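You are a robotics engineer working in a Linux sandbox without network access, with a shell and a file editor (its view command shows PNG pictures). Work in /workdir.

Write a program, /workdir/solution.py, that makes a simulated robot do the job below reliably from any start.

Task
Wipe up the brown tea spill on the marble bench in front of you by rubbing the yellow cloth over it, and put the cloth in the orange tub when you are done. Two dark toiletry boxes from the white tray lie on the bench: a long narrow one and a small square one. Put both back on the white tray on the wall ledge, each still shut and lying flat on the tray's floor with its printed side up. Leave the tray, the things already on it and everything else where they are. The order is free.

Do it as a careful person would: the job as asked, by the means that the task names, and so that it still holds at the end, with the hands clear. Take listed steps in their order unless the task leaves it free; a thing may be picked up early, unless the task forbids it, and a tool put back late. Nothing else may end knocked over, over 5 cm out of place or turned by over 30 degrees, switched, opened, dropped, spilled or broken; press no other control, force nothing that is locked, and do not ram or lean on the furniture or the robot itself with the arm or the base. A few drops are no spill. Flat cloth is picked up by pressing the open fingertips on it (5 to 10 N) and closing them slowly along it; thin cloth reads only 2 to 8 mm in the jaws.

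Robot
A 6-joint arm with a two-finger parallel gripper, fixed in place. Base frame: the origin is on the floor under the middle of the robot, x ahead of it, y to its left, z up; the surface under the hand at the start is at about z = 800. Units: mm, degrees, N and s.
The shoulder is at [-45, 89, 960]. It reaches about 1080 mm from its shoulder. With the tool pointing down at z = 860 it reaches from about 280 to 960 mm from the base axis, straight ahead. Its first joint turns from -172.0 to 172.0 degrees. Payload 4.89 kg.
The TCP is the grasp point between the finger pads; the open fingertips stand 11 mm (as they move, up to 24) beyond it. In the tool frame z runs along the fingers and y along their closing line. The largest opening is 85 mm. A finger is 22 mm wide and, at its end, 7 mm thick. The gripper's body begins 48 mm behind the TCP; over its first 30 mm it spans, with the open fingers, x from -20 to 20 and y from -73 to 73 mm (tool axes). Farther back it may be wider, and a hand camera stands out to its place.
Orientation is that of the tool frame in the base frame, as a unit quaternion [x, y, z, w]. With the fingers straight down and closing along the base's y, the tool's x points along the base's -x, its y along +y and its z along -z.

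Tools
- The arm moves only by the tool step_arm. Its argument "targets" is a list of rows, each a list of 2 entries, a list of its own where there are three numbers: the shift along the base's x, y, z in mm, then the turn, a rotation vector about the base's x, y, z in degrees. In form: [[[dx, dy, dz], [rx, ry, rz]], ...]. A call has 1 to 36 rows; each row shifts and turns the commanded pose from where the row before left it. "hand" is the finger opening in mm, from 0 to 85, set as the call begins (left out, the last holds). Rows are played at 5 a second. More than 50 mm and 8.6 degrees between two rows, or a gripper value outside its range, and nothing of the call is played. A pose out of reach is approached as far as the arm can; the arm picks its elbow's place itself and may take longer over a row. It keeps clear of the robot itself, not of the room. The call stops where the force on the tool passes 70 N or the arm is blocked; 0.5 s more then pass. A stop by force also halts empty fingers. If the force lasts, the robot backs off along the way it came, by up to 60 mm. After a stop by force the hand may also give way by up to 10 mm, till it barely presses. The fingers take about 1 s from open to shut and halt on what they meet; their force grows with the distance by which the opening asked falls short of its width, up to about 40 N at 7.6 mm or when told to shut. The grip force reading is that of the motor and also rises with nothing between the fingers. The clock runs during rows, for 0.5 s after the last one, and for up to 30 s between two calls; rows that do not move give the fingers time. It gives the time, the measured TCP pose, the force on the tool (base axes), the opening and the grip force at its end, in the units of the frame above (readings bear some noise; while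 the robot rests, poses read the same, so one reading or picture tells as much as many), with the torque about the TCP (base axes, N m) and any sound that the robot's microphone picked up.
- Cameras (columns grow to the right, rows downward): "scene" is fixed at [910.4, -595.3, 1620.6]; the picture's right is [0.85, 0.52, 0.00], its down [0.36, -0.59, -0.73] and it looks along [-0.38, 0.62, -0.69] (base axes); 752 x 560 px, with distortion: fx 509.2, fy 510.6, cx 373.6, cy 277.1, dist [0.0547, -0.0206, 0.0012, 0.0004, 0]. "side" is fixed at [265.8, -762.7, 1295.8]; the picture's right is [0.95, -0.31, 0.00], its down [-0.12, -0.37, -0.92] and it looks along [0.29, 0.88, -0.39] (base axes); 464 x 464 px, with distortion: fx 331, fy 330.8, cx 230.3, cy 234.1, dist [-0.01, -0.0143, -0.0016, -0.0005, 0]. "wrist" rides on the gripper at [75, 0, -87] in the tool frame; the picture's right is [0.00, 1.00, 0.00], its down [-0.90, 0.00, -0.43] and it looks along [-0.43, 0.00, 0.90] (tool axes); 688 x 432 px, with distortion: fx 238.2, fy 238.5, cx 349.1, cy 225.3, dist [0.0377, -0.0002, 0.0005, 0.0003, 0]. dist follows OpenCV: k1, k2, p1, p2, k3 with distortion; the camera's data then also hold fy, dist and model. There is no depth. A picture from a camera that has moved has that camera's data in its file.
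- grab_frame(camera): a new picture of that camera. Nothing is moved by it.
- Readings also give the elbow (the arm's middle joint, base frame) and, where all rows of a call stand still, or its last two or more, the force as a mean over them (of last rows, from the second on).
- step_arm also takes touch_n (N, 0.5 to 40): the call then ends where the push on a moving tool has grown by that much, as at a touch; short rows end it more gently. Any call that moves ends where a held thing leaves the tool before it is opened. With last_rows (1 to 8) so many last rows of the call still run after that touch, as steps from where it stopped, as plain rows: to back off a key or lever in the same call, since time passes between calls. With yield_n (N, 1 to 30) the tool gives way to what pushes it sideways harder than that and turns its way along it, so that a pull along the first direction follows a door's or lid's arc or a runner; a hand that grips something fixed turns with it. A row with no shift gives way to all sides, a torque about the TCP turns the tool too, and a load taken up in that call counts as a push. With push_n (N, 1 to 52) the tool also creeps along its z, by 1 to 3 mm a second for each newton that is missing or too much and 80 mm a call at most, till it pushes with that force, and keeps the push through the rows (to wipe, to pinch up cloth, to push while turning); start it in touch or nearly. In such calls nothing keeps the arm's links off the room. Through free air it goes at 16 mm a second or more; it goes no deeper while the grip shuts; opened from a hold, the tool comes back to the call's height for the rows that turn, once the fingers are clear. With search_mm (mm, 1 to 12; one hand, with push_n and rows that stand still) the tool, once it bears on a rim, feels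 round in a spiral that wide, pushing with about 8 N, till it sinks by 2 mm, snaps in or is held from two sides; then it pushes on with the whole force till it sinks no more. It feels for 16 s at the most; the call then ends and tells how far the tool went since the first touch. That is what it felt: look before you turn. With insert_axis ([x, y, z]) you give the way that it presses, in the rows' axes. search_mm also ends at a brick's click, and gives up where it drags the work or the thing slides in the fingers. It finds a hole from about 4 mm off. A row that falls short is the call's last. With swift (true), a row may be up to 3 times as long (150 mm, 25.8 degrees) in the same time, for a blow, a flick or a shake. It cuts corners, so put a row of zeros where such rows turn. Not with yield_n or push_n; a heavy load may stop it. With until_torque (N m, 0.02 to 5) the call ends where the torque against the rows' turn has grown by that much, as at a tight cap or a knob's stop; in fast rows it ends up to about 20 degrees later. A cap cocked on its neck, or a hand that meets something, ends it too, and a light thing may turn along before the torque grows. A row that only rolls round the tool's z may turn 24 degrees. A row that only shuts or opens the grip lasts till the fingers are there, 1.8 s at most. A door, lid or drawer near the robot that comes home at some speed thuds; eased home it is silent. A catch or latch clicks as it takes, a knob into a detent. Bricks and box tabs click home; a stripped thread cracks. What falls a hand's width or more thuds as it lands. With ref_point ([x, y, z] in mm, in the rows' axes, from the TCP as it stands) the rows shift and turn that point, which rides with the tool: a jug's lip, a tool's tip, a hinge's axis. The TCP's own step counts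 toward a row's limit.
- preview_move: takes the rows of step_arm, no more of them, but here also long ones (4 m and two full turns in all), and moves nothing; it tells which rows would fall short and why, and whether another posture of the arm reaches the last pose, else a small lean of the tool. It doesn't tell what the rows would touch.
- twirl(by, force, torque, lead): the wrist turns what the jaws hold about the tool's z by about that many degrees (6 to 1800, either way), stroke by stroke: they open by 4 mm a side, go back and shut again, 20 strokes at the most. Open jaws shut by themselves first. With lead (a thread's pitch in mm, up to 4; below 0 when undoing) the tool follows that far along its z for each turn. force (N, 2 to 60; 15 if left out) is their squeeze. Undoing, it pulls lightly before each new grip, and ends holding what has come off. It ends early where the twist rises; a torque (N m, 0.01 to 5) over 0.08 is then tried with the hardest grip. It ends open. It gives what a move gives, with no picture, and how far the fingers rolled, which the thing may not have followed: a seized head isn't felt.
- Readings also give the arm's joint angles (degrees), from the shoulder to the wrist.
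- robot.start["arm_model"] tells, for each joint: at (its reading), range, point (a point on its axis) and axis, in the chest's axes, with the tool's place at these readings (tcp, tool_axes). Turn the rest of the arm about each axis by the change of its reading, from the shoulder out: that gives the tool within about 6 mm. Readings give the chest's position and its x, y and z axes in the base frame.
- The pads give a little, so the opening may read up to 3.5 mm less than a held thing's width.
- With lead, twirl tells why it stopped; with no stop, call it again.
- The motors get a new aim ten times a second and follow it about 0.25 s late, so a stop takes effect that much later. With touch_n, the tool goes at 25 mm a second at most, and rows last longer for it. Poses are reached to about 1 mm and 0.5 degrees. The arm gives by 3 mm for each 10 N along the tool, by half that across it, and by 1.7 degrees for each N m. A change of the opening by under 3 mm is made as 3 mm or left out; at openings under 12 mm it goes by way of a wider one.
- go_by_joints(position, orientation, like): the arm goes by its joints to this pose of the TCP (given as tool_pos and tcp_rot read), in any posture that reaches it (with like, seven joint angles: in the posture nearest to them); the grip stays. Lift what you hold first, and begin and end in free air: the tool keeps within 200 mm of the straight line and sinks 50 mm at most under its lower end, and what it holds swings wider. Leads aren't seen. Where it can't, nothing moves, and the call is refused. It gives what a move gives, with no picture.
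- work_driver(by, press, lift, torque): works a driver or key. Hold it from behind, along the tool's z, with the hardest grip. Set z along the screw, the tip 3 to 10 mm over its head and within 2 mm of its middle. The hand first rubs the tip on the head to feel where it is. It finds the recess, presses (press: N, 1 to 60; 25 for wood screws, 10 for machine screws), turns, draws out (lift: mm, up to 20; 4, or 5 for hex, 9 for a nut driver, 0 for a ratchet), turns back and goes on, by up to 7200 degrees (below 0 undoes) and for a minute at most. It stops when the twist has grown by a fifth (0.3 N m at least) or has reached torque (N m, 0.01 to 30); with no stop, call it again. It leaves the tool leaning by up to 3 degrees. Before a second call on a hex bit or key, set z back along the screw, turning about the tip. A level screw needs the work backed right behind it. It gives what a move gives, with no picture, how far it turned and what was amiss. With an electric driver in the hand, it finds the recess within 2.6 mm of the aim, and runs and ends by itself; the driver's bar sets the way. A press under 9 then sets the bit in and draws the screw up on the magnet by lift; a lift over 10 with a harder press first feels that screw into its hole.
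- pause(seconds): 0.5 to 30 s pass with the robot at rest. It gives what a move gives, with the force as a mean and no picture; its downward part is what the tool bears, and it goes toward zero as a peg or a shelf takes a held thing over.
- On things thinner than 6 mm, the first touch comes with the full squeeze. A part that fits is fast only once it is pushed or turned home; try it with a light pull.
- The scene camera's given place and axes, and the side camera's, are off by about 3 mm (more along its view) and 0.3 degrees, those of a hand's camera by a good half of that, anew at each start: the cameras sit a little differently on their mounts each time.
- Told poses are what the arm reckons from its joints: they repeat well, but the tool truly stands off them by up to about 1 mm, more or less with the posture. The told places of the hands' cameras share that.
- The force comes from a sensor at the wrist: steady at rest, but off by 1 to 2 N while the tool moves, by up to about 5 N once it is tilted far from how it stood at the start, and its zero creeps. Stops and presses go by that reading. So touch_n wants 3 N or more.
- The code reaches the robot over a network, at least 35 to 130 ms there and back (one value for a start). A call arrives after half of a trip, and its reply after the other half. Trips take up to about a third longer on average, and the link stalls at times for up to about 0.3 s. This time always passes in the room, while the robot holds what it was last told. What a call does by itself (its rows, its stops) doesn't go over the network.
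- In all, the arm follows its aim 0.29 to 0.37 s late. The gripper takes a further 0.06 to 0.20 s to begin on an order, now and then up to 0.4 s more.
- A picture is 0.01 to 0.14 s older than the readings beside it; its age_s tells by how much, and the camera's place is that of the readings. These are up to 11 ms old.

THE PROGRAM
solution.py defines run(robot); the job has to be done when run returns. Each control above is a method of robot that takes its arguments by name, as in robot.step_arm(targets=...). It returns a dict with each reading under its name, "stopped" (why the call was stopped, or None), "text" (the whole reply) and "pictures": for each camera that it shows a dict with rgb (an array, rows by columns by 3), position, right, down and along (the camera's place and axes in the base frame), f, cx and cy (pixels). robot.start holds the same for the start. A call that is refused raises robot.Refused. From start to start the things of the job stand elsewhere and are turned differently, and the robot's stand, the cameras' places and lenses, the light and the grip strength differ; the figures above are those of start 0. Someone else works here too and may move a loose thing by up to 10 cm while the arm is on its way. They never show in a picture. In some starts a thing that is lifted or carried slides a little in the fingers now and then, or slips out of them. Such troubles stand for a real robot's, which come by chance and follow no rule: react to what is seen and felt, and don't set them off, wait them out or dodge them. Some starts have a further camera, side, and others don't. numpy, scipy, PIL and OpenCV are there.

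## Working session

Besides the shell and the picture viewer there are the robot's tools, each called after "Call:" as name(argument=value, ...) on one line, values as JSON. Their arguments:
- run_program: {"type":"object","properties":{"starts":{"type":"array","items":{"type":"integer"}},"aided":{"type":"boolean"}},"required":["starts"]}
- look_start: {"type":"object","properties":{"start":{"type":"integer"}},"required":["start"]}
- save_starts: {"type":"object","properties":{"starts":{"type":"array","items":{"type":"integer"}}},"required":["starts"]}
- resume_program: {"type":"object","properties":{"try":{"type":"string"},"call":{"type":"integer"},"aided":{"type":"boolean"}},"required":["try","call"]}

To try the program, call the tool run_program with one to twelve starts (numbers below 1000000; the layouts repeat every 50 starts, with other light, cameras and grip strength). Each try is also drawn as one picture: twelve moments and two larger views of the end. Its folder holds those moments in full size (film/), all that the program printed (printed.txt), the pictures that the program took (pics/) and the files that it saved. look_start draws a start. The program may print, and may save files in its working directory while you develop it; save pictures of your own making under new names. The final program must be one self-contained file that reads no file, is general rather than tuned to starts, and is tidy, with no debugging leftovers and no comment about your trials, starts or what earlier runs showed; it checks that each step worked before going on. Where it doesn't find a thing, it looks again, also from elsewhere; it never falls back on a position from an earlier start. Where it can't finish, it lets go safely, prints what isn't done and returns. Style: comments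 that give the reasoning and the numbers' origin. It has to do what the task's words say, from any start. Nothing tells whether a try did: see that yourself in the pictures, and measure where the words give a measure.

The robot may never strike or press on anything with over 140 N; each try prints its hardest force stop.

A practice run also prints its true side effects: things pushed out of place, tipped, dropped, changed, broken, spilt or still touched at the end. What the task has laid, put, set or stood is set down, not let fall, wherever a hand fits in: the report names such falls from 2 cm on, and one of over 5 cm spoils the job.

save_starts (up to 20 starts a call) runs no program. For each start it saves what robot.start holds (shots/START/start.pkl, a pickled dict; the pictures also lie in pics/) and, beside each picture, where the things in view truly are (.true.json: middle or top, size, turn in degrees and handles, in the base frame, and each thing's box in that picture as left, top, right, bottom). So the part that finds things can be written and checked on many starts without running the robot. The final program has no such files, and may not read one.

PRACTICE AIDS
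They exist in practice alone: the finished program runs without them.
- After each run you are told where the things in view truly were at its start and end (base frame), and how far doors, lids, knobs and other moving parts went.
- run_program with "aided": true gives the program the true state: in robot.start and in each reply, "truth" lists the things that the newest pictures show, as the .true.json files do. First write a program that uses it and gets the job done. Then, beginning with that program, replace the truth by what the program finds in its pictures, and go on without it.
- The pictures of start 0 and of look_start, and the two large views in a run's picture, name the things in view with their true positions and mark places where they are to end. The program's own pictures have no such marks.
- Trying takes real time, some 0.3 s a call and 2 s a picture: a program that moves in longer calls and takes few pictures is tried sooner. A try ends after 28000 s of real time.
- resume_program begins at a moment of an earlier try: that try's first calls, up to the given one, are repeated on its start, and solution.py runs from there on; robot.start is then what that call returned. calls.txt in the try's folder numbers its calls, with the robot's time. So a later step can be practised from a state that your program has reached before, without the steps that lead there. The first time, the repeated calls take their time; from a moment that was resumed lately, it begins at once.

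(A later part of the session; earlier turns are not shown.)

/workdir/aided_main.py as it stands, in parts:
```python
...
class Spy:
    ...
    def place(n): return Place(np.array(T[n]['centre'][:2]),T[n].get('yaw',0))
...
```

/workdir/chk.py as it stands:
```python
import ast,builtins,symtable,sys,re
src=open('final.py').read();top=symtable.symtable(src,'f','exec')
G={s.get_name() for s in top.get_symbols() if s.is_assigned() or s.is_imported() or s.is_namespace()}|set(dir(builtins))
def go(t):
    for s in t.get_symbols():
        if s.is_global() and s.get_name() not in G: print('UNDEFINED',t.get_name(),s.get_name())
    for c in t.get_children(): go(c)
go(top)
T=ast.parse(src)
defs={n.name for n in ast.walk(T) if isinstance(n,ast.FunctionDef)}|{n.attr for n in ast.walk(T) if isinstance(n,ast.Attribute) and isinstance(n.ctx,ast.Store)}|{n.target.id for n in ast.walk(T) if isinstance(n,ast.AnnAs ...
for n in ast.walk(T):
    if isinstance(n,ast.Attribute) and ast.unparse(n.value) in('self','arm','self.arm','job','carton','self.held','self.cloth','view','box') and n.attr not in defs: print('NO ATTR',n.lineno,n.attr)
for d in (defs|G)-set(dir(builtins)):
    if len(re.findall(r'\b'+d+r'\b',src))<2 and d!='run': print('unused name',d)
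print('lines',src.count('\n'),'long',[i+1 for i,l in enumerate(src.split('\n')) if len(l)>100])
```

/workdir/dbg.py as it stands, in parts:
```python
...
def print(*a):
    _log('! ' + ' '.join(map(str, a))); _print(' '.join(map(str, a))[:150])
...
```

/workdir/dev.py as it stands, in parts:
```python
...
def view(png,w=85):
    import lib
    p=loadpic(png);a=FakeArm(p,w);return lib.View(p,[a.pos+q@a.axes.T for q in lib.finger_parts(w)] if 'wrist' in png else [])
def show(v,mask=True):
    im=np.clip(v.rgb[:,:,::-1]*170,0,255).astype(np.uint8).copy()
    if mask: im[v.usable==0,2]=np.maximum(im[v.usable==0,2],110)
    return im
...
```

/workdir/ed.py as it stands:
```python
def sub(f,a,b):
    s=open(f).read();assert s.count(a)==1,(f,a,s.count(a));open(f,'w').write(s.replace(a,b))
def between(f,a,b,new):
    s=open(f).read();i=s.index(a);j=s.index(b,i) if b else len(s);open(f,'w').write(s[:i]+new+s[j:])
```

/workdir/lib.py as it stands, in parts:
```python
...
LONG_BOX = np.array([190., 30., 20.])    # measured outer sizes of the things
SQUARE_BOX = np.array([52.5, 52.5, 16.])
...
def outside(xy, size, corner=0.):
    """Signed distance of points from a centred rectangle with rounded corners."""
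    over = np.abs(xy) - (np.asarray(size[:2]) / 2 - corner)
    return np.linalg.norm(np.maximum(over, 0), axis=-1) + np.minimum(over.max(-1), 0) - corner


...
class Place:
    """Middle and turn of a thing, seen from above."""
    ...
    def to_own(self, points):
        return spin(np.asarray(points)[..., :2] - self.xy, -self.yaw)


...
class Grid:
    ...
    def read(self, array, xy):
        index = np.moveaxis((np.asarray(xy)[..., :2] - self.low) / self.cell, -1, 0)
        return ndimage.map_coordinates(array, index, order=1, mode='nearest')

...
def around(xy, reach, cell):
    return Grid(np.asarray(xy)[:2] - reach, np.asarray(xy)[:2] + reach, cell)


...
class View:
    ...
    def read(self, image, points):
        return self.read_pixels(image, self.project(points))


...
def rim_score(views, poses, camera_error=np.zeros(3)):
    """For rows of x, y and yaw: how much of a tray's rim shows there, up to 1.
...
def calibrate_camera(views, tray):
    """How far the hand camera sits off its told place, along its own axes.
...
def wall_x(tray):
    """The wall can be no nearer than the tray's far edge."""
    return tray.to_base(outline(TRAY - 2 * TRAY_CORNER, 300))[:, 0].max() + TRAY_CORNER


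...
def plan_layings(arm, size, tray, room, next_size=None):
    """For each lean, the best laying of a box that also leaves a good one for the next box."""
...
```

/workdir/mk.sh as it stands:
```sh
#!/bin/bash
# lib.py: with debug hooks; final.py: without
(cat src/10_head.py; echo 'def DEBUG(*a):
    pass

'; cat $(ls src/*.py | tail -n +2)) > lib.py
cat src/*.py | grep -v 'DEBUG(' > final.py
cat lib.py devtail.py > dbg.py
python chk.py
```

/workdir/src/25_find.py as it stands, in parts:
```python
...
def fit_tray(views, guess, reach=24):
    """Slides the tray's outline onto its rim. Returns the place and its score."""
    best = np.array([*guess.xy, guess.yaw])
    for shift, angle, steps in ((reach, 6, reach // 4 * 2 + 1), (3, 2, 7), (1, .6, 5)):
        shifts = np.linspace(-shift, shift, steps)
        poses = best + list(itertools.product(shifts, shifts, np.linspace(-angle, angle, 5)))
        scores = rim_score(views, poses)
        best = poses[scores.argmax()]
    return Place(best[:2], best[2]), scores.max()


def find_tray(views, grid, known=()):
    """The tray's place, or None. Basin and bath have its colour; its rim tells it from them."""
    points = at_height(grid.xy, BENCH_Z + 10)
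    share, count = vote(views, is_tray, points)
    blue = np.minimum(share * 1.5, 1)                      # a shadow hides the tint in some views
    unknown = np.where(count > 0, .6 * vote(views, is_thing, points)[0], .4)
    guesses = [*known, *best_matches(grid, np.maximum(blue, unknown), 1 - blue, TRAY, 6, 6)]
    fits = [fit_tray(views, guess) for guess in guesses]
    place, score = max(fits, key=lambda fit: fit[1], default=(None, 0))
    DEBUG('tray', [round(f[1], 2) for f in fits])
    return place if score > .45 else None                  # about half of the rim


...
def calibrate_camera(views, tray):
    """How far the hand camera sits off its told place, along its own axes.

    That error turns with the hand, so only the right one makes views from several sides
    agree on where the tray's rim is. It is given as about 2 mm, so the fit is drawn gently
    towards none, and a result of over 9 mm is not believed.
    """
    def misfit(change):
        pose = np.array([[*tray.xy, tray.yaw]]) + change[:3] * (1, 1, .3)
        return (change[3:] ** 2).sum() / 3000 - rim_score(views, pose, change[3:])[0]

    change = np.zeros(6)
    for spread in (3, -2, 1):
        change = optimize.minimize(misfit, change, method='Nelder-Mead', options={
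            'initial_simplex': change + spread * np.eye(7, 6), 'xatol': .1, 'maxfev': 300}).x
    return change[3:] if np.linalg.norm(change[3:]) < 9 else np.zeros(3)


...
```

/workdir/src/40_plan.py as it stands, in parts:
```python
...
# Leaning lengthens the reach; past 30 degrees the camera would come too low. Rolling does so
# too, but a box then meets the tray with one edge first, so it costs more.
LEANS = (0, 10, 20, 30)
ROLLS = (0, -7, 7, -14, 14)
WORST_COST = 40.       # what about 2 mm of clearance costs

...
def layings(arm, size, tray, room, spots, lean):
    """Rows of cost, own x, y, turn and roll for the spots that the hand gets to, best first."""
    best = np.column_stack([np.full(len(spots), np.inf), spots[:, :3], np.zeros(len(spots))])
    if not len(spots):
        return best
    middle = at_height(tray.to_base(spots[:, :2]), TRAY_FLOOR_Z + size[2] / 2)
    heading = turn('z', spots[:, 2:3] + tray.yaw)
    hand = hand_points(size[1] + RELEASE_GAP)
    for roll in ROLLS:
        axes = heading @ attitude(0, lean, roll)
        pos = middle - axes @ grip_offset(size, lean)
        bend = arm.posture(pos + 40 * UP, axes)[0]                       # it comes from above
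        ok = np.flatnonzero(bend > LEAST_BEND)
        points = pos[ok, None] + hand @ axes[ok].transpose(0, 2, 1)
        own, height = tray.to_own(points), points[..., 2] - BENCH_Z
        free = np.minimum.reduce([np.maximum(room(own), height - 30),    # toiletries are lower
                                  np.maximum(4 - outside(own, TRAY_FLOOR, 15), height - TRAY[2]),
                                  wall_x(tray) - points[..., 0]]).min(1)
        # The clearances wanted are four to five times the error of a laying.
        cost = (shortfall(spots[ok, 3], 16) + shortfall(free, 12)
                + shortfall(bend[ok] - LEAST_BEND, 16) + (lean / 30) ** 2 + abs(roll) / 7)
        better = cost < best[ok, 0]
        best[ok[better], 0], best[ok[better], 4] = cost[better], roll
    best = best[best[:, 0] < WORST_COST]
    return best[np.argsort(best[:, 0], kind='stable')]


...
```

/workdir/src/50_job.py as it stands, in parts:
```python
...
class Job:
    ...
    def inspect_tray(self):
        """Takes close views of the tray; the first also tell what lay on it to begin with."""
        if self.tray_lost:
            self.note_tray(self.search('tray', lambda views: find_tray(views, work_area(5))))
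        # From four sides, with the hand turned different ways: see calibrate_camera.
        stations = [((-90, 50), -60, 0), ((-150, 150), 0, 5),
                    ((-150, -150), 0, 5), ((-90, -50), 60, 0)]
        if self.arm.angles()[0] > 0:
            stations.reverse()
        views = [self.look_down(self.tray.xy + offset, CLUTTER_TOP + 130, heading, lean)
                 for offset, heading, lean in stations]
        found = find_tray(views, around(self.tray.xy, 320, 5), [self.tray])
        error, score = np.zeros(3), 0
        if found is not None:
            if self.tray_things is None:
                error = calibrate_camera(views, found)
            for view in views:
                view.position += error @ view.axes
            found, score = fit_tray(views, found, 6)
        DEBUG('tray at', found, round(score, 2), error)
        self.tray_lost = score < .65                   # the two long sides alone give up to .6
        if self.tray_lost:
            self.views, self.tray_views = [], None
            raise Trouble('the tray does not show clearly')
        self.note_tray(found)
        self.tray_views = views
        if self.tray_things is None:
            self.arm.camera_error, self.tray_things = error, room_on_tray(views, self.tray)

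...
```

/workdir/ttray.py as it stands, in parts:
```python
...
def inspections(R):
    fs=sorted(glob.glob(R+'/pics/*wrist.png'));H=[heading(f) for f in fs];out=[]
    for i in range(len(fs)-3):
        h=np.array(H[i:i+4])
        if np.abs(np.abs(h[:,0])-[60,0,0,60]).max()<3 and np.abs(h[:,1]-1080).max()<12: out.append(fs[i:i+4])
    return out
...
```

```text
truly, at the start (base frame, mm): microfibre cloth middle [325.0, 452.0, 811.0], its own corners [[240.0, 482.0, 803.0], [247.0, 464.0, 806.0], [234.0, 453.0, 804.0], [242.0, 478.0, 821.0]], 30% lying open; cleaning tub middle [644.0, 491.0, 841.0], turned -47.0 degrees; soap box middle [520.0, -110.0, 808.0], turned -90.0 degrees; amenity tray middle [902.0, 46.0, 808.0], turned 97.0 degrees; dental kit box middle [380.0, -150.0, 810.0], turned -90.0 degrees; measuring jug middle [576.0, -330.0, 873.0], turned 180.0 degrees; lid middle [635.0, -220.0, 849.0], turned -90.0 degrees; tumbler middle [545.0, -230.0, 846.0], turned -90.0 degrees; lid middle [640.0, -180.0, 849.0], turned -90.0 degrees; lotion miniature middle [635.0, -220.0, 827.0], turned -90.0 degrees; soap wrapper middle [652.0, -261.0, 807.0], its own corners [[630.0, -293.0, 800.0], [679.0, -289.0, 800.0], [673.0, -229.0, 800.0], [625.0, -233.0, 800.0]], 69% lying open; bath gel miniature middle [640.0, -180.0, 827.0], turned -90.0 degrees; soap wrapper middle [584.0, -169.0, 807.0], its own corners [[555.0, -144.0, 800.0], [554.0, -193.0, 800.0], [614.0, -194.0, 800.0], [615.0, -146.0, 800.0]], 70% lying open; soap box flap middle [520.0, -83.0, 808.0], turned to 0.0 degrees (shut 0.0, open 88.0); dental kit box flap middle [380.0, -54.0, 810.0], turned to 0.0 degrees (shut 0.0, open 88.0); glass cloth middle [595.0, 3.0, 811.0], its own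 corners [[534.0, 64.0, 803.0], [530.0, 53.0, 808.0], [516.0, 44.0, 811.0], [537.0, 65.0, 818.0]], 28% lying open
truly, at the end (base frame, mm): microfibre cloth middle [684.0, 449.0, 825.0], its own corners [[638.0, 451.0, 808.0], [614.0, 464.0, 815.0], [599.0, 452.0, 814.0], [612.0, 476.0, 831.0]], 25% lying open; cleaning tub middle [644.0, 491.0, 841.0], turned -47.0 degrees; soap box middle [860.0, 99.0, 811.0], turned 8.0 degrees; amenity tray middle [902.0, 46.0, 808.0], turned 97.0 degrees; dental kit box middle [924.0, 60.0, 813.0], turned 90.0 degrees; shower cap box middle [855.0, 19.0, 811.0], turned 92.0 degrees; shower cap box flap middle [856.0, -8.0, 811.0], turned to 0.0 degrees (shut 0.0, open 88.0); soap box flap middle [833.0, 95.0, 811.0], turned to 0.0 degrees (shut 0.0, open 88.0); shampoo miniature middle [873.0, -74.0, 814.0], turned 97.0 degrees; lid middle [850.0, -77.0, 813.0], turned 97.0 degrees; fan switch middle [1073.0, 125.0, 1313.0], turned to -9.0 degrees (shut -9.0, open 9.0); light switch middle [1073.0, 153.0, 1315.0], turned to 9.0 degrees (shut -9.0, open 9.0); sponge middle [630.0, 145.0, 816.0]; glass cloth middle [595.0, 3.0, 811.0], its own corners [[534.0, 64.0, 803.0], [530.0, 53.0, 808.0], [516.0, 44.0, 811.0], [537.0, 65.0, 818.0]], 28% lying open; lid middle [640.0, -180.0, 849.0], turned -90.0 degrees; bath gel miniature middle [640.0, -180.0, 827.0], turned -90.0 degrees
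truly, parts that move: soap box flap turns from 0 (shut) to 88 (open) degrees: 0 at the start, 0 to 0 on the way, 0 at the end; dental kit box flap turns from 0 (shut) to 88 (open) degrees: 0 at the start, 0 to 0 on the way, 0 at the end; spray trigger turns from 0 (shut) to 20 (open) degrees: -0 at the start, -0 to -0 on the way, -0 at the end; basin tap lever turns from 0 (shut) to 25 (open) degrees: -0 at the start, -0 to -0 on the way, -0 at the end; tap collar turns from -45 (shut) to 45 (open) degrees: -0 at the start, -0 to -0 on the way, -0 at the end; shower cap box flap turns from 0 (shut) to 88 (open) degrees: 0 at the start, 0 to 0 on the way, 0 at the end; fan switch turns from -9 (shut) to 9 (open) degrees: -9 at the start, -9 to -9 on the way, -9 at the end; light switch turns from -9 (shut) to 9 (open) degrees: 9 at the start, 9 to 9 on the way, 9 at the end
All done.

start 172: the program ran to its end; ended at 264 s after 137 calls; force stops 0; side effects: none; picture: runs/022_start172/film.png
truly, at the start (base frame, mm): microfibre cloth middle [375.0, 502.0, 811.0], its own corners [[290.0, 531.0, 803.0], [297.0, 514.0, 806.0], [284.0, 503.0, 804.0], [292.0, 528.0, 821.0]], 30% lying open; cleaning tub middle [694.0, 541.0, 841.0], turned -47.0 degrees; soap box middle [570.0, -60.0, 808.0], turned -90.0 degrees; amenity tray middle [985.0, 152.0, 808.0], turned -15.0 degrees; dental kit box middle [430.0, -100.0, 810.0], turned -90.0 degrees; tumbler middle [595.0, -180.0, 846.0], turned -90.0 degrees; measuring jug middle [626.0, -280.0, 873.0], turned 180.0 degrees; lid middle [685.0, -170.0, 849.0], turned -90.0 degrees; lid middle [690.0, -130.0, 849.0], turned -90.0 degrees; soap wrapper middle [634.0, -119.0, 807.0], its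 own corners [[605.0, -94.0, 800.0], [604.0, -143.0, 800.0], [664.0, -144.0, 800.0], [665.0, -96.0, 800.0]], 70% lying open; lotion miniature middle [685.0, -170.0, 827.0], turned -90.0 degrees; bath gel miniature middle [690.0, -130.0, 827.0], turned -90.0 degrees
truly, at the end (base frame, mm): microfibre cloth middle [725.0, 491.0, 829.0], its own corners [[702.0, 469.0, 808.0], [667.0, 517.0, 807.0], [645.0, 503.0, 808.0], [656.0, 520.0, 815.0]], 23% lying open; cleaning tub middle [694.0, 541.0, 841.0], turned -47.0 degrees; soap box middle [1044.0, 166.0, 811.0], turned -98.0 degrees; amenity tray middle [985.0, 152.0, 808.0], turned -15.0 degrees; dental kit box middle [969.0, 116.0, 813.0], turned -15.0 degrees; dental kit box flap middle [877.0, 141.0, 813.0], turned to 0.0 degrees (shut 0.0, open 88.0); shampoo miniature middle [885.0, 225.0, 813.0], turned -16.0 degrees; lid middle [891.0, 247.0, 813.0], turned -16.0 degrees; shower cap box flap middle [953.0, 215.0, 811.0], turned to 0.0 degrees (shut 0.0, open 88.0); shower cap box middle [979.0, 206.0, 811.0], turned -20.0 degrees; sponge middle [680.0, 195.0, 816.0]; glass cloth middle [645.0, 53.0, 811.0], its own corners [[584.0, 114.0, 803.0], [580.0, 103.0, 808.0], [566.0, 94.0, 811.0], [587.0, 115.0, 818.0]], 28% lying open; fan switch middle [1123.0, 175.0, 1313.0], turned to -9.0 degrees (shut -9.0, open 9.0); light switch middle [1123.0, 203.0, 1315.0], turned to 9.0 degrees (shut -9.0, open 9.0); nail brush middle [595.0, 180.0, 817.0], turned -96.0 degrees; basin plug middle [590.0, 265.0, 813.0], turned -90.0 degrees
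truly, parts that move: dental kit box flap turns from 0 (shut) to 88 (open) degrees: 0 at the start, 0 to 0 on the way, 0 at the end; soap box flap turns from 0 (shut) to 88 (open) degrees: 0 at the start, -0.1 to 0 on the way, 0 at the end; spray trigger turns from 0 (shut) to 20 (open) degrees: -0 at the start, -0 to -0 on the way, -0 at the end; basin tap lever turns from 0 (shut) to 25 (open) degrees: -0 at the start, -0 to -0 on the way, -0 at the end; tap collar turns from -45 (shut) to 45 (open) degrees: -0 at the start, -0 to -0 on the way, -0 at the end; shower cap box flap turns from 0 (shut) to 88 (open) degrees: 0 at the start, 0 to 0 on the way, 0 at the end; fan switch turns from -9 (shut) to 9 (open) degrees: -9 at the start, -9 to -9 on the way, -9 at the end; light switch turns from -9 (shut) to 9 (open) degrees: 9 at the start, 9 to 9 on the way, 9 at the end
laying the long box on the tray: the tray does not show clearly
All done.

start 177: the program ran to its end; ended at 250 s after 120 calls; force stops 0; side effects: none; picture: runs/022_start177/film.png
truly, at the start (base frame, mm): microfibre cloth middle [375.0, 402.0, 811.0], its own corners [[290.0, 432.0, 803.0], [297.0, 415.0, 806.0], [284.0, 403.0, 804.0], [292.0, 428.0, 821.0]], 30% lying open; cleaning tub middle [693.0, 441.0, 841.0], turned -47.0 degrees; soap box middle [570.0, -160.0, 808.0], turned -90.0 degrees; amenity tray middle [987.0, -137.0, 808.0], turned -71.0 degrees; dental kit box middle [430.0, -200.0, 810.0], turned -90.0 degrees; tumbler middle [595.0, -280.0, 846.0], turned -90.0 degrees; measuring jug middle [626.0, -380.0, 873.0], turned 180.0 degrees; lid middle [685.0, -270.0, 849.0], turned -90.0 degrees; lid middle [690.0, -230.0, 849.0], turned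 -90.0 degrees; soap wrapper middle [634.0, -219.0, 807.0], its own corners [[605.0, -194.0, 800.0], [604.0, -243.0, 800.0], [664.0, -244.0, 800.0], [665.0, -195.0, 800.0]], 70% lying open; lotion miniature middle [685.0, -270.0, 827.0], turned -90.0 degrees; bath gel miniature middle [690.0, -230.0, 827.0], turned -90.0 degrees; soap wrapper middle [702.0, -311.0, 807.0], its own corners [[680.0, -343.0, 800.0], [729.0, -339.0, 800.0], [723.0, -279.0, 800.0], [675.0, -283.0, 800.0]], 69% lying open; glass cloth middle [645.0, -47.0, 811.0], its own corners [[584.0, 14.0, 803.0], [580.0, 4.0, 808.0], [566.0, -5.0, 811.0], [587.0, 15.0, 818.0]], 28% lying open
truly, at the end (base frame, mm): microfibre cloth middle [733.0, 408.0, 824.0], its own corners [[680.0, 411.0, 808.0], [661.0, 419.0, 818.0], [648.0, 404.0, 817.0], [659.0, 425.0, 836.0]], 25% lying open; cleaning tub middle [693.0, 441.0, 841.0], turned -47.0 degrees; soap box middle [1034.0, -205.0, 811.0], turned -79.0 degrees; amenity tray middle [987.0, -137.0, 808.0], turned -71.0 degrees; dental kit box middle [948.0, -139.0, 813.0], turned -71.0 degrees; dental kit box flap middle [917.0, -48.0, 813.0], turned to 0.0 degrees (shut 0.0, open 88.0); lid middle [690.0, -230.0, 849.0], turned -90.0 degrees; lid middle [685.0, -270.0, 849.0], turned -90.0 degrees; bath gel miniature middle [690.0, -230.0, 827.0], turned -90.0 degrees; soap box flap middle [1029.0, -178.0, 811.0], turned to 0.0 degrees (shut 0.0, open 88.0); shower cap box middle [1028.0, -101.0, 811.0], turned -76.0 degrees; shower cap box flap middle [1021.0, -75.0, 811.0], turned to 0.0 degrees (shut 0.0, open 88.0); shampoo miniature middle [991.0, -13.0, 813.0], turned -71.0 degrees; lotion miniature middle [685.0, -270.0, 827.0], turned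 -90.0 degrees; lid middle [1013.0, -6.0, 813.0], turned -71.0 degrees; glass cloth middle [645.0, -47.0, 811.0], its own corners [[584.0, 14.0, 803.0], [580.0, 4.0, 808.0], [566.0, -5.0, 811.0], [587.0, 15.0, 818.0]], 28% lying open
truly, parts that move: dental kit box flap turns from 0 (shut) to 88 (open) degrees: 0 at the start, 0 to 0 on the way, 0 at the end; soap box flap turns from 0 (shut) to 88 (open) degrees: 0 at the start, -0.1 to 0 on the way, 0 at the end; spray trigger turns from 0 (shut) to 20 (open) degrees: -0 at the start, -0 to -0 on the way, -0 at the end; toilet lid turns from 0 (shut) to 54 (open) degrees: -0 at the start, -0 to -0 on the way, -0 at the end; basin tap lever turns from 0 (shut) to 25 (open) degrees: -0 at the start, -0 to -0 on the way, -0 at the end; tap collar turns from -45 (shut) to 45 (open) degrees: -0 at the start, -0 to -0 on the way, -0 at the end; fan switch turns from -9 (shut) to 9 (open) degrees: -9 at the start, -9 to -9 on the way, -9 at the end; light switch turns from -9 (shut) to 9 (open) degrees: 9 at the start, 9 to 9 on the way, 9 at the end
All done.
```

```bash
cd /workdir && grep -E '^(# tray|!)' runs/022_start172/log.txt | cut -c1-120; for R in runs/022_* runs/021_*; do echo -n "${R#runs/} "; grep -m1 '# tray \[' $R/log.txt; done
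```

```text
# tray [0.84, 0.09, 0.36, 0.13, 0.14, 0.07]
# tray [0.6, 0.68, 0.46, 0.29, 0.43, 0.11, 0.3]
# tray at Place(xy=([982. , 154.5]), yaw=164.7) 0.63 [-3.4  1.4 -2.9]
! laying the long box on the tray: the tray does not show clearly
# tray [0.83, 0.1, 0.28, 0.1, 0.05, 0.05]
# tray [0.6, 0.68, 0.46, 0.29, 0.43, 0.1, 0.31]
# tray at Place(xy=([985.5, 154. ]), yaw=164.7) 0.88 [-3.   1.6 -3.5]
# tray [0.88, 0.88, 0.46, 0.33, 0.05, 0.46, 0.1]
# tray at Place(xy=([986., 154.]), yaw=164.7) 0.88 [0. 0. 0.]
# tray [0.89, 0.89, 0.46, 0.32, 0.34, 0.06, 0.02]
# tray at Place(xy=([985.5, 154.5]), yaw=164.7) 0.89 [0. 0. 0.]
! All done.
022_start152 # tray [0.95, 0.56, 0.14, 0.55, 0.04, 0.26]
022_start153 # tray [0.65, 0.15, 0.12, 0.32, 0.19, 0.04]
022_start155 # tray [0.95, 0.53, 0.27, 0.07, 0.52, 0.2]
022_start156 # tray [0.79, 0.15, 0.08, 0.24, 0.25, 0.49]
022_start158 # tray [0.83, 0.52, 0.05, 0.08, 0.11, 0.54]
022_start160 # tray [0.87, 0.48, 0.12, 0.1, 0.07, 0.06]
022_start161 # tray [0.95, 0.56, 0.1, 0.3, 0.29, 0.06]
022_start165 # tray [0.77, 0.11, 0.09, 0.09, 0.21, 0.42]
022_start167 # tray [0.72, 0.12, 0.1, 0.22, 0.23, 0.52]
022_start168 # tray [0.78, 0.49, 0.1, 0.09, 0.07, 0.1]
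022_start172 # tray [0.84, 0.09, 0.36, 0.13, 0.14, 0.07]
022_start177 # tray [0.6, 0.05, 0.22, 0.09, 0.25, 0.01]
021_start135 # tray [0.9, 0.44, 0.06, 0.27, 0.05, 0.15]
021_start30 # tray [0.88, 0.08, 0.54, 0.55, 0.06, 0.05]
021_start35 # tray [0.63, 0.06, 0.05, 0.33, 0.11, -0.01]
021_start80 # tray [0.95, 0.06, 0.17, 0.28, 0.58, 0.15]
021_start83 # tray [0.97, 0.05, 0.56, 0.24, 0.09, 0.17]
021_start85 # tray [0.74, 0.15, 0.06, 0.11, 0.07, 0.11]
```

```bash
cd /workdir && cat > t5.py <<'E'
from ttray import *
from multiprocessing import Pool
import re,time
def old_fit(views, guess, reach=24):
    best = np.array([*guess.xy, guess.yaw])
    for shift, angle, steps in ((reach, 6, reach // 4 * 2 + 1), (3, 2, 7), (1, .6, 5)):
        shifts = np.linspace(-shift, shift, steps)
        poses = best + list(itertools.product(shifts, shifts, np.linspace(-angle, angle, 5)))
        scores = rim_score(views, poses)
        best = poses[scores.argmax()]
    return Place(best[:2], best[2]), scores.max()
def new_fit(views, guess, reach=24):
    best = np.array([*guess.xy, guess.yaw])
    for shift, angle, steps in ((reach, 6, reach // 4 * 2 + 1), (8, 3, 9), (2, 1.2, 5), (1, .6, 5)):
        shifts = np.linspace(-shift, shift, steps)
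        poses = best + list(itertools.product(shifts, shifts, np.linspace(-angle, angle, 5)))
        scores = rim_score(views, poses)
        best = poses[scores.argmax()]
    return Place(best[:2], best[2]), scores.max()
def one(R):
    L=[l for l in open(R+'/log.txt') if l.startswith('# tray at') and float(l.split(') ')[-1].split()[0])>.75][0]
    n=list(map(float,re.findall(r'-?\d+\.\d*',L)));ref=Place(np.array(n[:2]),n[2]);err=np.array(n[4:7])
    vs=[dev.view(f) for f in inspections(R)[0]];P=[v.position.copy() for v in vs];rng=np.random.default_rng(int(R[-2:]));t=R[5:]
    for k in range(5):
        e=rng.normal(0,1,3)*(2.2,2.2,3);e*=min(1,8/np.linalg.norm(e))
        if k==0: e=err
        g=Place(ref.xy+rng.uniform(-6,6,2),ref.yaw+rng.uniform(-3,3));t+=f' |{np.linalg.norm(e):.0f}'
        for fit in (old_fit,new_fit):
            for v,p in zip(vs,P): v.position=p+(err-e)@v.axes
            f,s0=fit(vs,g);c=calibrate_camera(vs,f)
            for v in vs: v.position=v.position+c@v.axes
            f,s=fit(vs,f,6);t+=f' {s0*100:.0f}>{s*100:.0f}'
    return t
if __name__=='__main__':
    cv2.setNumThreads(1)
    with Pool(2) as p: print('\n'.join(p.map(one,sys.argv[1:])))
E
time python t5.py runs/022_* runs/021_start35
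```

```text
022_start152 |2 88>96 88>96 |3 91>96 91>96 |6 61>96 61>96 |8 60>96 60>96 |4 80>96 80>96
022_start153 |2 88>92 88>92 |6 62>90 62>92 |2 86>92 86>92 |6 69>92 70>92 |1 91>92 91>92
022_start155 |4 66>85 66>85 |5 56>85 56>85 |2 83>85 83>85 |4 61>85 61>85 |6 54>85 54>85
022_start156 |5 66>83 67>83 |6 50>83 50>83 |5 54>83 54>83 |4 67>83 68>83 |4 63>83 63>83
022_start158 |6 50>90 50>90 |2 79>90 79>90 |2 82>90 82>90 |2 85>90 85>90 |5 59>90 59>90
022_start160 |1 87>88 87>88 |5 60>88 60>88 |6 64>88 64>88 |5 69>88 69>88 |6 66>88 66>88
022_start161 |6 63>94 63>94 |3 70>94 70>94 |6 61>94 61>94 |3 90>95 90>95 |1 94>94 94>94
022_start165 |5 58>90 58>90 |4 79>90 79>90 |3 76>90 76>90 |3 78>90 78>90 |4 63>90 63>70
022_start167 |2 86>88 86>88 |4 72>88 72>88 |6 51>88 51>88 |6 56>88 56>88 |3 80>88 80>88
022_start168 |3 83>89 83>88 |5 69>88 69>88 |4 64>88 64>88 |2 85>88 85>88 |5 56>89 56>88
022_start172 |5 68>63 68>89 |3 78>89 78>89 |2 86>88 86>88 |5 63>70 63>88 |4 67>88 67>88
022_start177 |3 80>91 80>91 |6 53>91 55>91 |6 59>57 58>91 |7 51>91 51>91 |3 82>91 82>91
021_start35 |2 82>86 82>86 |3 64>86 64>86 |5 62>86 62>86 |3 62>87 62>87 |7 63>86 63>86
real	0m29.082s
user	0m49.664s
sys	0m1.968s
```

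```bash
cd /workdir && python - <<'E'
from ed import *
f='src/25_find.py'
sub(f,'''    """Slides the tray's outline onto its rim. Returns the place and its score."""
    best = np.array([*guess.xy, guess.yaw])
    for shift, angle, steps in ((reach, 6, reach // 4 * 2 + 1), (3, 2, 7), (1, .6, 5)):
''','''    """Slides the tray's outline onto its rim. Returns the place and its score.

    The rim's crest is some 4 mm wide, so that is the coarsest step; each round halves it.
    """
    best = np.array([*guess.xy, guess.yaw])
    for shift, angle, steps in ((reach, 6, reach // 2 + 1), (6, 3, 7), (2, 1.2, 5), (1, .6, 5)):
''')
sub(f,'''def find_tray(views, grid, known=()):
    """The tray's place, or None. Basin and bath have its colour; its rim tells it from them."""
''','''def find_tray(views, grid, known=(), least=.45):
    """The tray's place, or None. Basin and bath have its colour; its rim tells it from them.

    known are further places to try; least is how much of the rim has to show.
    """
''')
sub(f,'''    return place if score > .45 else None                  # about half of the rim
''','''    return place if score > least else None
''')
sub(f,'''    """How far the hand camera sits off its told place, along its own axes.
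''','''    """How far the hand camera sits off its told place, along its own axes, and the tray's place.
''')
sub(f,'''    towards none, and a result of over 9 mm is not believed.
''','''    towards none, and a result of six times that is not believed.
''')
sub(f,'''    return change[3:] if np.linalg.norm(change[3:]) < 9 else np.zeros(3)
''','''    change *= np.linalg.norm(change[3:]) < 12
    return change[3:], Place(tray.xy + change[:2], tray.yaw + .3 * change[2])
''')
sub(f,'''        pose = np.array([[*tray.xy, tray.yaw]]) + change[:3] * (1, 1, .3)
''','''        # A turn of .3 degrees shifts the corners by about 1 mm.
        pose = np.array([[*tray.xy, tray.yaw]]) + change[:3] * (1, 1, .3)
''')
f='src/50_job.py'
sub(f,'''        found = find_tray(views, around(self.tray.xy, 320, 5), [self.tray])
''','''        # Until the camera's error is taken out, the views may agree on as little as a third of it.
        found = find_tray(views, around(self.tray.xy, 320, 5), [self.tray], least=.3)
''')
sub(f,'''                error = calibrate_camera(views, found)
''','''                error, found = calibrate_camera(views, found)
''')
sub(f,'fit_tray(views, found, 6)','fit_tray(views, found, 4)')
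s=open('t5.py').read()
s=s.replace("for fit in (old_fit,new_fit):","for fit in (fit_tray,):").replace("f,s0=fit(vs,g);c=calibrate_camera(vs,f)","f=find_tray(vs,around(g.xy,320,5),[g],.3);s0=fit(vs,f,4)[1];c,f=calibrate_camera(vs,f)").replace("fit(vs,f,6)","fit(vs,f,4)").replace("(2.2,2.2,3);e*=min(1,8/","(3,3,5);e*=min(1,9/")
open('t5.py','w').write(s)
E
./mk.sh; time python t5.py runs/022_* runs/021_start35
```

```text
lines 1422 long []
022_start152 |2 88>96 |6 73>96 |9 49>96 |9 58>96 |6 67>96
022_start153 |2 88>92 |9 54>67 |4 73>92 |9 53>92 |2 89>92
022_start155 |4 66>85 |7 47>85 |3 81>85 |6 60>61 |9 42>85
022_start156 |5 67>83 |9 39>83 |7 41>83 |6 58>83 |5 59>83
022_start158 |6 50>90 |3 74>90 |3 75>90 |3 77>90 |7 47>90
022_start160 |1 87>88 |6 53>88 |9 48>88 |6 59>87 |9 48>88
022_start161 |6 63>95 |5 63>95 |9 41>94 |4 76>95 |2 92>95
022_start165 |5 58>91 |6 52>89 |4 66>91 |6 64>91 |6 53>68
022_start167 |2 86>89 |6 54>89 |9 42>89 |9 45>89 |5 64>88
022_start168 |3 83>89 |7 39>88 |6 60>88 |2 80>88 |8 37>88
022_start172 |5 68>89 |5 64>89 |3 82>89 |8 47>88 |6 56>88
022_start177 |3 80>91 |9 43>91 |9 43>91 |9 42>91 |4 69>91
021_start35 |2 82>87 |5 54>87 |7 50>87 |5 51>87 |9 56>87
real	0m41.790s
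user	1m13.107s
sys	0m3.474s
```

```bash
cd /workdir && python - <<'E'
from ed import *
f='src/25_find.py'
sub(f,'''    change = np.zeros(6)
    for spread in (3, -2, 1):
        change = optimize.minimize(misfit, change, method='Nelder-Mead', options={
            'initial_simplex': change + spread * np.eye(7, 6), 'xatol': .1, 'maxfev': 300}).x
''','''    def settle(change, spread):
        return optimize.minimize(misfit, change, method='Nelder-Mead', options={
            'initial_simplex': change + spread * np.eye(7, 6), 'xatol': .1, 'maxfev': 300}).x

    # It may settle where only some views agree, so it sets out from errors to every side.
    starts = 5 * np.vstack([np.zeros(6), np.eye(6)[3:], -np.eye(6)[3:]])
    change = min((settle(start, 3) for start in starts), key=misfit)
    change = settle(settle(change, -2), 1)
''')
E
./mk.sh; time python t5.py runs/022_* runs/021_start35
```

```text
lines 1426 long []
022_start152 |2 88>96 |6 73>96 |9 49>96 |9 58>96 |6 67>96
022_start153 |2 88>92 |9 54>92 |4 73>92 |9 53>92 |2 89>92
022_start155 |4 66>85 |7 47>85 |3 81>85 |6 60>85 |9 42>85
022_start156 |5 67>83 |9 39>83 |7 41>83 |6 58>83 |5 59>83
022_start158 |6 50>90 |3 74>90 |3 75>90 |3 77>90 |7 47>90
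022_start160 |1 87>88 |6 53>88 |9 48>88 |6 59>88 |9 48>88
022_start161 |6 63>94 |5 63>95 |9 41>94 |4 76>95 |2 92>95
022_start165 |5 58>91 |6 52>90 |4 66>91 |6 64>91 |6 53>91
022_start167 |2 86>89 |6 54>89 |9 42>89 |9 45>89 |5 64>89
022_start168 |3 83>89 |7 39>88 |6 60>88 |2 80>89 |8 37>88
022_start172 |5 68>89 |5 64>89 |3 82>89 |8 47>88 |6 56>88
022_start177 |3 80>91 |9 43>91 |9 43>91 |9 42>91 |4 69>91
021_start35 |2 82>87 |5 54>87 |7 50>87 |5 51>87 |9 56>87
real	1m1.814s
user	1m52.264s
sys	0m3.144s
```

```bash
cd /workdir && cat > t6.py <<'E'
from ttub import *
from multiprocessing import Pool
cap=Place(np.array([-21.,50.]),-5);sh=Place(np.array([-116.,47.]),0)
def room0(p): return np.minimum(outside(cap.to_own(p),(57,57)),outside(sh.to_own(p),(26,54)))-1
def one(k):
    rng=np.random.default_rng(k)
    yaw=rng.uniform(-180,180);t=Place(np.zeros(2),yaw);ext=wall_x(t)
    t.xy=np.array([1145-ext-rng.uniform(0,25),rng.choice([-220,-120,200,280,330])])
    plans=plan_layings(arm,LONG_BOX,t,room0,SQUARE_BOX)
    if not plans: return (*t.xy.round(),round(yaw),99,99)
    L=min(plans.values(),key=lambda l:l.cost)
    p2=plan_layings(arm,SQUARE_BOX,t,lambda p:np.minimum(room0(p),outside(L.place.to_own(p),LONG_BOX)-3))
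    return (*t.xy.round(),round(yaw),round(L.cost),round(min([l.cost for l in p2.values()],default=99)))
if __name__=='__main__':
    with Pool(2) as p: r=np.array(p.map(one,range(120))).astype(int)
    print(arm.shoulder,len(r),'bad:');print(r[r[:,3:].max(1)>25].tolist())
E
time python t6.py
```

```text
[ 5.990e+01 -2.000e-01  9.599e+02] 120 bad:
[[1025, 200, 83, 99, 99], [1031, 200, 87, 99, 99], [1010, 330, 103, 99, 99], [1039, 330, 81, 99, 99], [1046, 280, 85, 99, 99], [1021, 200, 84, 99, 99]]
real	1m41.800s
user	3m14.511s
sys	0m3.278s
```

```bash
cd /workdir && python - <<'E'
from ed import *
sub('src/40_plan.py','''# too, but a box then meets the tray with one edge first, so it costs more.
LEANS = (0, 10, 20, 30)
ROLLS = (0, -7, 7, -14, 14)
''','''# too, but a box then meets the tray with one edge up to 2 cm before the other, so it costs more.
LEANS = (0, 10, 20, 30)
ROLLS = (0, -7, 7, -14, 14, -21, 21)
''')
sub('src/40_plan.py','''(lean / 30) ** 2 + abs(roll) / 7)''','''(lean / 30) ** 2 + (roll / 9) ** 2)''')
E
./mk.sh; cat > t7.py <<'E'
from t6 import *
def one(a):
    t=Place(np.array(a[:2],float),a[2])
    plans=plan_layings(arm,LONG_BOX,t,room0,SQUARE_BOX)
    if not plans: return (*a,None)
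    k=min(plans,key=lambda l:plans[l].cost);L=plans[k]
    p2=plan_layings(arm,SQUARE_BOX,t,lambda p:np.minimum(room0(p),outside(L.place.to_own(p),LONG_BOX)-3))
    if not p2: return (*a,k,int(L.roll),round(L.cost),None)
    k2=min(p2,key=lambda l:p2[l].cost)
    return (*a,'|',k,int(L.roll),round(L.cost),'|',k2,int(p2[k2].roll),round(p2[k2].cost))
if __name__=='__main__':
    with Pool(2) as p:
        for r in p.map(one,[[1025, 200, 83], [1031, 200, 87], [1010, 330, 103], [1039, 330, 81], [1046, 280, 85], [1021, 200, 84],[1045,279,98],[1045,279,-82],[1045,100,90],[1045,-30,88],[999,1,90],[1033,-29,-92],[1010,-40,71]]): print(*r)
E
time python t7.py
```

```text
lines 1426 long []
1025 200 83 | 30 -21 10 | 20 0 1
1031 200 87 | 20 -21 17 | 20 0 1
1010 330 103 | 30 21 22 | 30 -7 5
1039 330 81 None
1046 280 85 None
1021 200 84 | 30 -21 9 | 20 0 1
1045 279 98 None
1045 279 -82 | 10 -21 9 | 30 7 3
1045 100 90 | 30 14 10 | 30 -7 2
1045 -30 88 | 30 7 9 | 30 0 2
999 1 90 | 10 -14 4 | 10 0 0
1033 -29 -92 | 30 -7 3 | 30 0 1
1010 -40 71 | 30 -14 5 | 20 0 0
real	0m7.784s
user	0m12.196s
sys	0m0.323s
```

```bash
cd /workdir && grep -n -B3 -A2 'ROLLS = ' src/40_plan.py && python - <<'E'
from ed import *
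f='src/40_plan.py'
sub(f,'''# too, but a box then meets the tray with one edge up to 2 cm before the other, so it costs more.
''','''# too, but a box then meets the tray with one edge first, so it costs more.
''')
sub(f,'ROLLS = (0, -7, 7, -14, 14, -21, 21)','ROLLS = (0, -7, 7, -14, 14, -21, 21, -28, 28)')
sub(f,'''        # The clearances wanted are four to five times the error of a laying.
''','''        settling = size[1] * np.sin(np.radians(roll))                    # of the box's upper edge
        # The clearances wanted are four to five times the error of a laying.
''')
sub(f,'(roll / 9) ** 2)','(settling / 5) ** 2)')
E
./mk.sh; python t7.py
```

```text
7-# Leaning lengthens the reach; past 30 degrees the camera would come too low. Rolling does so
8-# too, but a box then meets the tray with one edge up to 2 cm before the other, so it costs more.
9-LEANS = (0, 10, 20, 30)
10:ROLLS = (0, -7, 7, -14, 14, -21, 21)
11-WORST_COST = 40.       # what about 2 mm of clearance costs
12-
lines 1427 long []
1025 200 83 | 30 -21 9 | 20 0 1
1031 200 87 | 20 -28 12 | 20 0 1
1010 330 103 | 30 21 21 | 30 0 3
1039 330 81 None
1046 280 85 None
1021 200 84 | 30 -21 8 | 20 0 1
1045 279 98 30 28 68 None
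1045 279 -82 | 10 -21 8 | 30 0 2
1045 100 90 | 30 14 10 | 30 0 2
1045 -30 88 | 30 7 9 | 30 0 2
999 1 90 | 10 -14 4 | 10 0 0
1033 -29 -92 | 0 -14 3 | 30 0 1
1010 -40 71 | 30 -14 4 | 20 0 0
```

```bash
cd /workdir && (cat dbg.py; cat <<'E'

_layings = layings
def layings(arm, size, tray, *a):
    global ROLLS
    keep = ROLLS
    if tray.xy[1] < 200:
        ROLLS = (-28, 28) if size[0] > 100 else (-21, 21)
    try: return _layings(arm, size, tray, *a)
    finally: ROLLS = keep
E
) > solution.py
```

```text
(no output)
```

Call:
run_program(starts=[130,185,115])

```text
start 130: the program ran to its end; ended at 239 s after 120 calls; force stops 0; side effects: none; picture: runs/023_start130/film.png
truly, at the start (base frame, mm): microfibre cloth middle [375.0, 402.0, 811.0], its own corners [[290.0, 431.0, 803.0], [297.0, 414.0, 806.0], [284.0, 403.0, 804.0], [292.0, 428.0, 821.0]], 30% lying open; cleaning tub middle [694.0, 441.0, 841.0], turned -47.0 degrees; soap box middle [570.0, -160.0, 808.0], turned -90.0 degrees; amenity tray middle [999.0, 1.0, 808.0], turned 90.0 degrees; dental kit box middle [430.0, -200.0, 810.0], turned -90.0 degrees; toilet cloth middle [573.0, 259.0, 812.0], its own corners [[526.0, 316.0, 803.0], [521.0, 307.0, 808.0], [505.0, 299.0, 810.0], [524.0, 316.0, 820.0]], 28% lying open; spray trigger middle [633.0, 587.0, 998.0], turned to -0.0 degrees (shut 0.0, open 20.0); basin plug middle [590.0, 165.0, 813.0], turned -90.0 degrees; spray cleaner middle [634.0, 555.0, 927.0], turned 90.0 degrees; nail brush middle [595.0, 80.0, 817.0], turned -96.0 degrees; sponge middle [680.0, 95.0, 816.0]
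truly, at the end (base frame, mm): microfibre cloth middle [752.0, 390.0, 829.0], its own corners [[702.0, 385.0, 808.0], [712.0, 372.0, 811.0], [672.0, 390.0, 808.0], [681.0, 409.0, 814.0]], 23% lying open; cleaning tub middle [694.0, 441.0, 841.0], turned -47.0 degrees; soap box middle [980.0, 81.0, 811.0], turned -30.0 degrees; amenity tray middle [999.0, 1.0, 808.0], turned 90.0 degrees; dental kit box middle [1027.0, 19.0, 813.0], turned 75.0 degrees; shower cap box middle [949.0, -20.0, 811.0], turned 85.0 degrees; shower cap box flap middle [946.0, -47.0, 811.0], turned to 0.0 degrees (shut 0.0, open 88.0); soap box flap middle [957.0, 94.0, 811.0], turned to 0.0 degrees (shut 0.0, open 88.0); lid middle [933.0, -115.0, 813.0], turned 90.0 degrees; shampoo miniature middle [955.0, -115.0, 813.0], turned 90.0 degrees; dental kit box flap middle [1002.0, -74.0, 813.0], turned to 0.0 degrees (shut 0.0, open 88.0); sponge middle [680.0, 95.0, 816.0]; glass cloth middle [645.0, -47.0, 811.0], its own corners [[584.0, 14.0, 803.0], [580.0, 3.0, 808.0], [566.0, -6.0, 811.0], [587.0, 15.0, 818.0]], 28% lying open; fan switch middle [1123.0, 75.0, 1313.0], turned to -9.0 degrees (shut -9.0, open 9.0); light switch middle [1123.0, 103.0, 1315.0], turned to 9.0 degrees (shut -9.0, open 9.0); lid middle [690.0, -230.0, 849.0], turned -90.0 degrees
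truly, parts that move: spray trigger turns from 0 (shut) to 20 (open) degrees: -0 at the start, -0 to -0 on the way, -0 at the end; dental kit box flap turns from 0 (shut) to 88 (open) degrees: 0 at the start, 0 to 0 on the way, 0 at the end; soap box flap turns from 0 (shut) to 88 (open) degrees: 0 at the start, 0 to 0 on the way, 0 at the end; basin tap lever turns from 0 (shut) to 25 (open) degrees: -0 at the start, -0 to -0 on the way, -0 at the end; tap collar turns from -45 (shut) to 45 (open) degrees: -0 at the start, -0 to -0 on the way, -0 at the end; shower cap box flap turns from 0 (shut) to 88 (open) degrees: 0 at the start, 0 to 0 on the way, 0 at the end; fan switch turns from -9 (shut) to 9 (open) degrees: -9 at the start, -9 to -9 on the way, -9 at the end; light switch turns from -9 (shut) to 9 (open) degrees: 9 at the start, 9 to 9 on the way, 9 at the end
All done.

start 185: the program ran to its end; ended at 244 s after 120 calls; force stops 0; side effects: none; picture: runs/023_start185/film.png
truly, at the start (base frame, mm): microfibre cloth middle [375.0, 502.0, 811.0], its own corners [[290.0, 531.0, 803.0], [297.0, 514.0, 806.0], [284.0, 503.0, 804.0], [292.0, 528.0, 821.0]], 30% lying open; cleaning tub middle [694.0, 541.0, 841.0], turned -47.0 degrees; soap box middle [570.0, -60.0, 808.0], turned -90.0 degrees; amenity tray middle [1045.0, 279.0, 808.0], turned -82.0 degrees; dental kit box middle [430.0, -100.0, 810.0], turned -90.0 degrees; toilet cloth middle [573.0, 359.0, 812.0], its own corners [[526.0, 416.0, 803.0], [521.0, 407.0, 808.0], [505.0, 399.0, 810.0], [524.0, 416.0, 820.0]], 28% lying open; basin plug middle [590.0, 265.0, 813.0], turned -90.0 degrees; nail brush middle [595.0, 180.0, 817.0], turned -96.0 degrees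; sponge middle [680.0, 195.0, 816.0]; spray trigger middle [633.0, 687.0, 998.0], turned to -0.0 degrees (shut 0.0, open 20.0); spray cleaner middle [634.0, 655.0, 927.0], turned 90.0 degrees; glass cloth middle [645.0, 53.0, 811.0], its own corners [[584.0, 114.0, 803.0], [580.0, 103.0, 808.0], [566.0, 94.0, 811.0], [587.0, 115.0, 818.0]], 28% lying open
truly, at the end (base frame, mm): microfibre cloth middle [728.0, 493.0, 826.0], its own corners [[687.0, 491.0, 808.0], [661.0, 510.0, 816.0], [646.0, 498.0, 815.0], [658.0, 519.0, 832.0]], 24% lying open; cleaning tub middle [694.0, 541.0, 841.0], turned -47.0 degrees; soap box middle [1061.0, 194.0, 811.0], turned -91.0 degrees; amenity tray middle [1045.0, 279.0, 808.0], turned -82.0 degrees; dental kit box middle [1006.0, 297.0, 813.0], turned 90.0 degrees; sponge middle [680.0, 195.0, 816.0]; dental kit box flap middle [1006.0, 201.0, 813.0], turned to 0.0 degrees (shut 0.0, open 88.0); soap box flap middle [1061.0, 221.0, 811.0], turned to 0.0 degrees (shut 0.0, open 88.0); nail brush middle [595.0, 180.0, 817.0], turned -96.0 degrees; basin plug middle [590.0, 265.0, 813.0], turned -90.0 degrees; light switch middle [1123.0, 203.0, 1315.0], turned to 9.0 degrees (shut -9.0, open 9.0); glass cloth middle [645.0, 53.0, 811.0], its own corners [[584.0, 114.0, 803.0], [580.0, 103.0, 808.0], [566.0, 94.0, 811.0], [587.0, 115.0, 818.0]], 28% lying open; fan switch middle [1123.0, 175.0, 1313.0], turned to -9.0 degrees (shut -9.0, open 9.0); shower cap box middle [1092.0, 306.0, 811.0], turned -87.0 degrees; shower cap box flap middle [1091.0, 333.0, 811.0], turned to 0.0 degrees (shut 0.0, open 88.0); toilet cloth middle [573.0, 359.0, 812.0], its own corners [[526.0, 416.0, 803.0], [521.0, 407.0, 808.0], [505.0, 399.0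, 810.0], [524.0, 416.0, 820.0]], 28% lying open
truly, parts that move: spray trigger turns from 0 (shut) to 20 (open) degrees: -0 at the start, -0 to -0 on the way, -0 at the end; dental kit box flap turns from 0 (shut) to 88 (open) degrees: 0 at the start, 0 to 0 on the way, 0 at the end; soap box flap turns from 0 (shut) to 88 (open) degrees: 0 at the start, 0 to 0 on the way, 0 at the end; basin tap lever turns from 0 (shut) to 25 (open) degrees: -0 at the start, -0 to -0 on the way, -0 at the end; tap collar turns from -45 (shut) to 45 (open) degrees: -0 at the start, -0 to -0 on the way, -0 at the end; shower cap box flap turns from 0 (shut) to 88 (open) degrees: 0 at the start, 0 to 0 on the way, 0 at the end; light switch turns from -9 (shut) to 9 (open) degrees: 9 at the start, 9 to 9 on the way, 9 at the end; fan switch turns from -9 (shut) to 9 (open) degrees: -9 at the start, -9 to -9 on the way, -9 at the end
All done.

start 115: the program ran to its end; ended at 233 s after 120 calls; force stops 0; side effects: none; picture: runs/023_start115/film.png
truly, at the start (base frame, mm): microfibre cloth middle [375.0, 402.0, 811.0], its own corners [[290.0, 432.0, 803.0], [297.0, 415.0, 806.0], [284.0, 403.0, 804.0], [292.0, 428.0, 821.0]], 30% lying open; cleaning tub middle [693.0, 441.0, 841.0], turned -47.0 degrees; soap box middle [570.0, -160.0, 808.0], turned -90.0 degrees; amenity tray middle [1010.0, -40.0, 808.0], turned 71.0 degrees; dental kit box middle [430.0, -200.0, 810.0], turned -90.0 degrees; nail brush middle [595.0, 80.0, 817.0], turned -96.0 degrees; basin plug middle [590.0, 165.0, 813.0], turned -90.0 degrees; sponge middle [680.0, 95.0, 816.0]; glass cloth middle [645.0, -47.0, 811.0], its own corners [[584.0, 14.0, 803.0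], [580.0, 4.0, 808.0], [566.0, -5.0, 811.0], [587.0, 15.0, 818.0]], 28% lying open; toilet cloth middle [573.0, 259.0, 812.0], its own corners [[526.0, 317.0, 803.0], [521.0, 307.0, 808.0], [505.0, 299.0, 810.0], [524.0, 316.0, 820.0]], 28% lying open; dental kit box flap middle [430.0, -104.0, 810.0], turned to 0.0 degrees (shut 0.0, open 88.0); soap box flap middle [570.0, -133.0, 808.0], turned to 0.0 degrees (shut 0.0, open 88.0)
truly, at the end (base frame, mm): microfibre cloth middle [739.0, 404.0, 826.0], its own corners [[694.0, 405.0, 808.0], [671.0, 420.0, 813.0], [655.0, 406.0, 813.0], [664.0, 423.0, 828.0]], 25% lying open; cleaning tub middle [693.0, 441.0, 841.0], turned -47.0 degrees; soap box middle [1015.0, 45.0, 811.0], turned -49.0 degrees; amenity tray middle [1010.0, -40.0, 808.0], turned 71.0 degrees; dental kit box middle [1044.0, -33.0, 813.0], turned 57.0 degrees; shower cap box flap middle [945.0, -67.0, 811.0], turned to 0.0 degrees (shut 0.0, open 88.0); shower cap box middle [956.0, -43.0, 811.0], turned 66.0 degrees; lid middle [909.0, -127.0, 813.0], turned 71.0 degrees; shampoo miniature middle [930.0, -135.0, 814.0], turned 71.0 degrees; dental kit box flap middle [991.0, -113.0, 813.0], turned to 0.0 degrees (shut 0.0, open 88.0); soap box flap middle [998.0, 65.0, 811.0], turned to 0.0 degrees (shut 0.0, open 88.0); sponge middle [680.0, 95.0, 816.0]; glass cloth middle [645.0, -47.0, 811.0], its own corners [[584.0, 14.0, 803.0], [580.0, 4.0, 808.0], [566.0, -5.0, 811.0], [587.0, 15.0, 818.0]], 28% lying open; lid middle [690.0, -230.0, 849.0], turned -90.0 degrees; fan switch middle [1123.0, 75.0, 1313.0], turned to -9.0 degrees (shut -9.0, open 9.0); light switch middle [1123.0, 103.0, 1315.0], turned to 9.0 degrees (shut -9.0, open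 9.0)
truly, parts that move: dental kit box flap turns from 0 (shut) to 88 (open) degrees: 0 at the start, 0 to 0 on the way, 0 at the end; soap box flap turns from 0 (shut) to 88 (open) degrees: 0 at the start, 0 to 0 on the way, 0 at the end; spray trigger turns from 0 (shut) to 20 (open) degrees: -0 at the start, -0 to -0 on the way, -0 at the end; basin tap lever turns from 0 (shut) to 25 (open) degrees: -0 at the start, -0 to -0 on the way, -0 at the end; tap collar turns from -45 (shut) to 45 (open) degrees: -0 at the start, -0 to -0 on the way, -0 at the end; shower cap box flap turns from 0 (shut) to 88 (open) degrees: 0 at the start, 0 to 0 on the way, 0 at the end; fan switch turns from -9 (shut) to 9 (open) degrees: -9 at the start, -9 to -9 on the way, -9 at the end; light switch turns from -9 (shut) to 9 (open) degrees: 9 at the start, 9 to 9 on the way, 9 at the end
All done.
```

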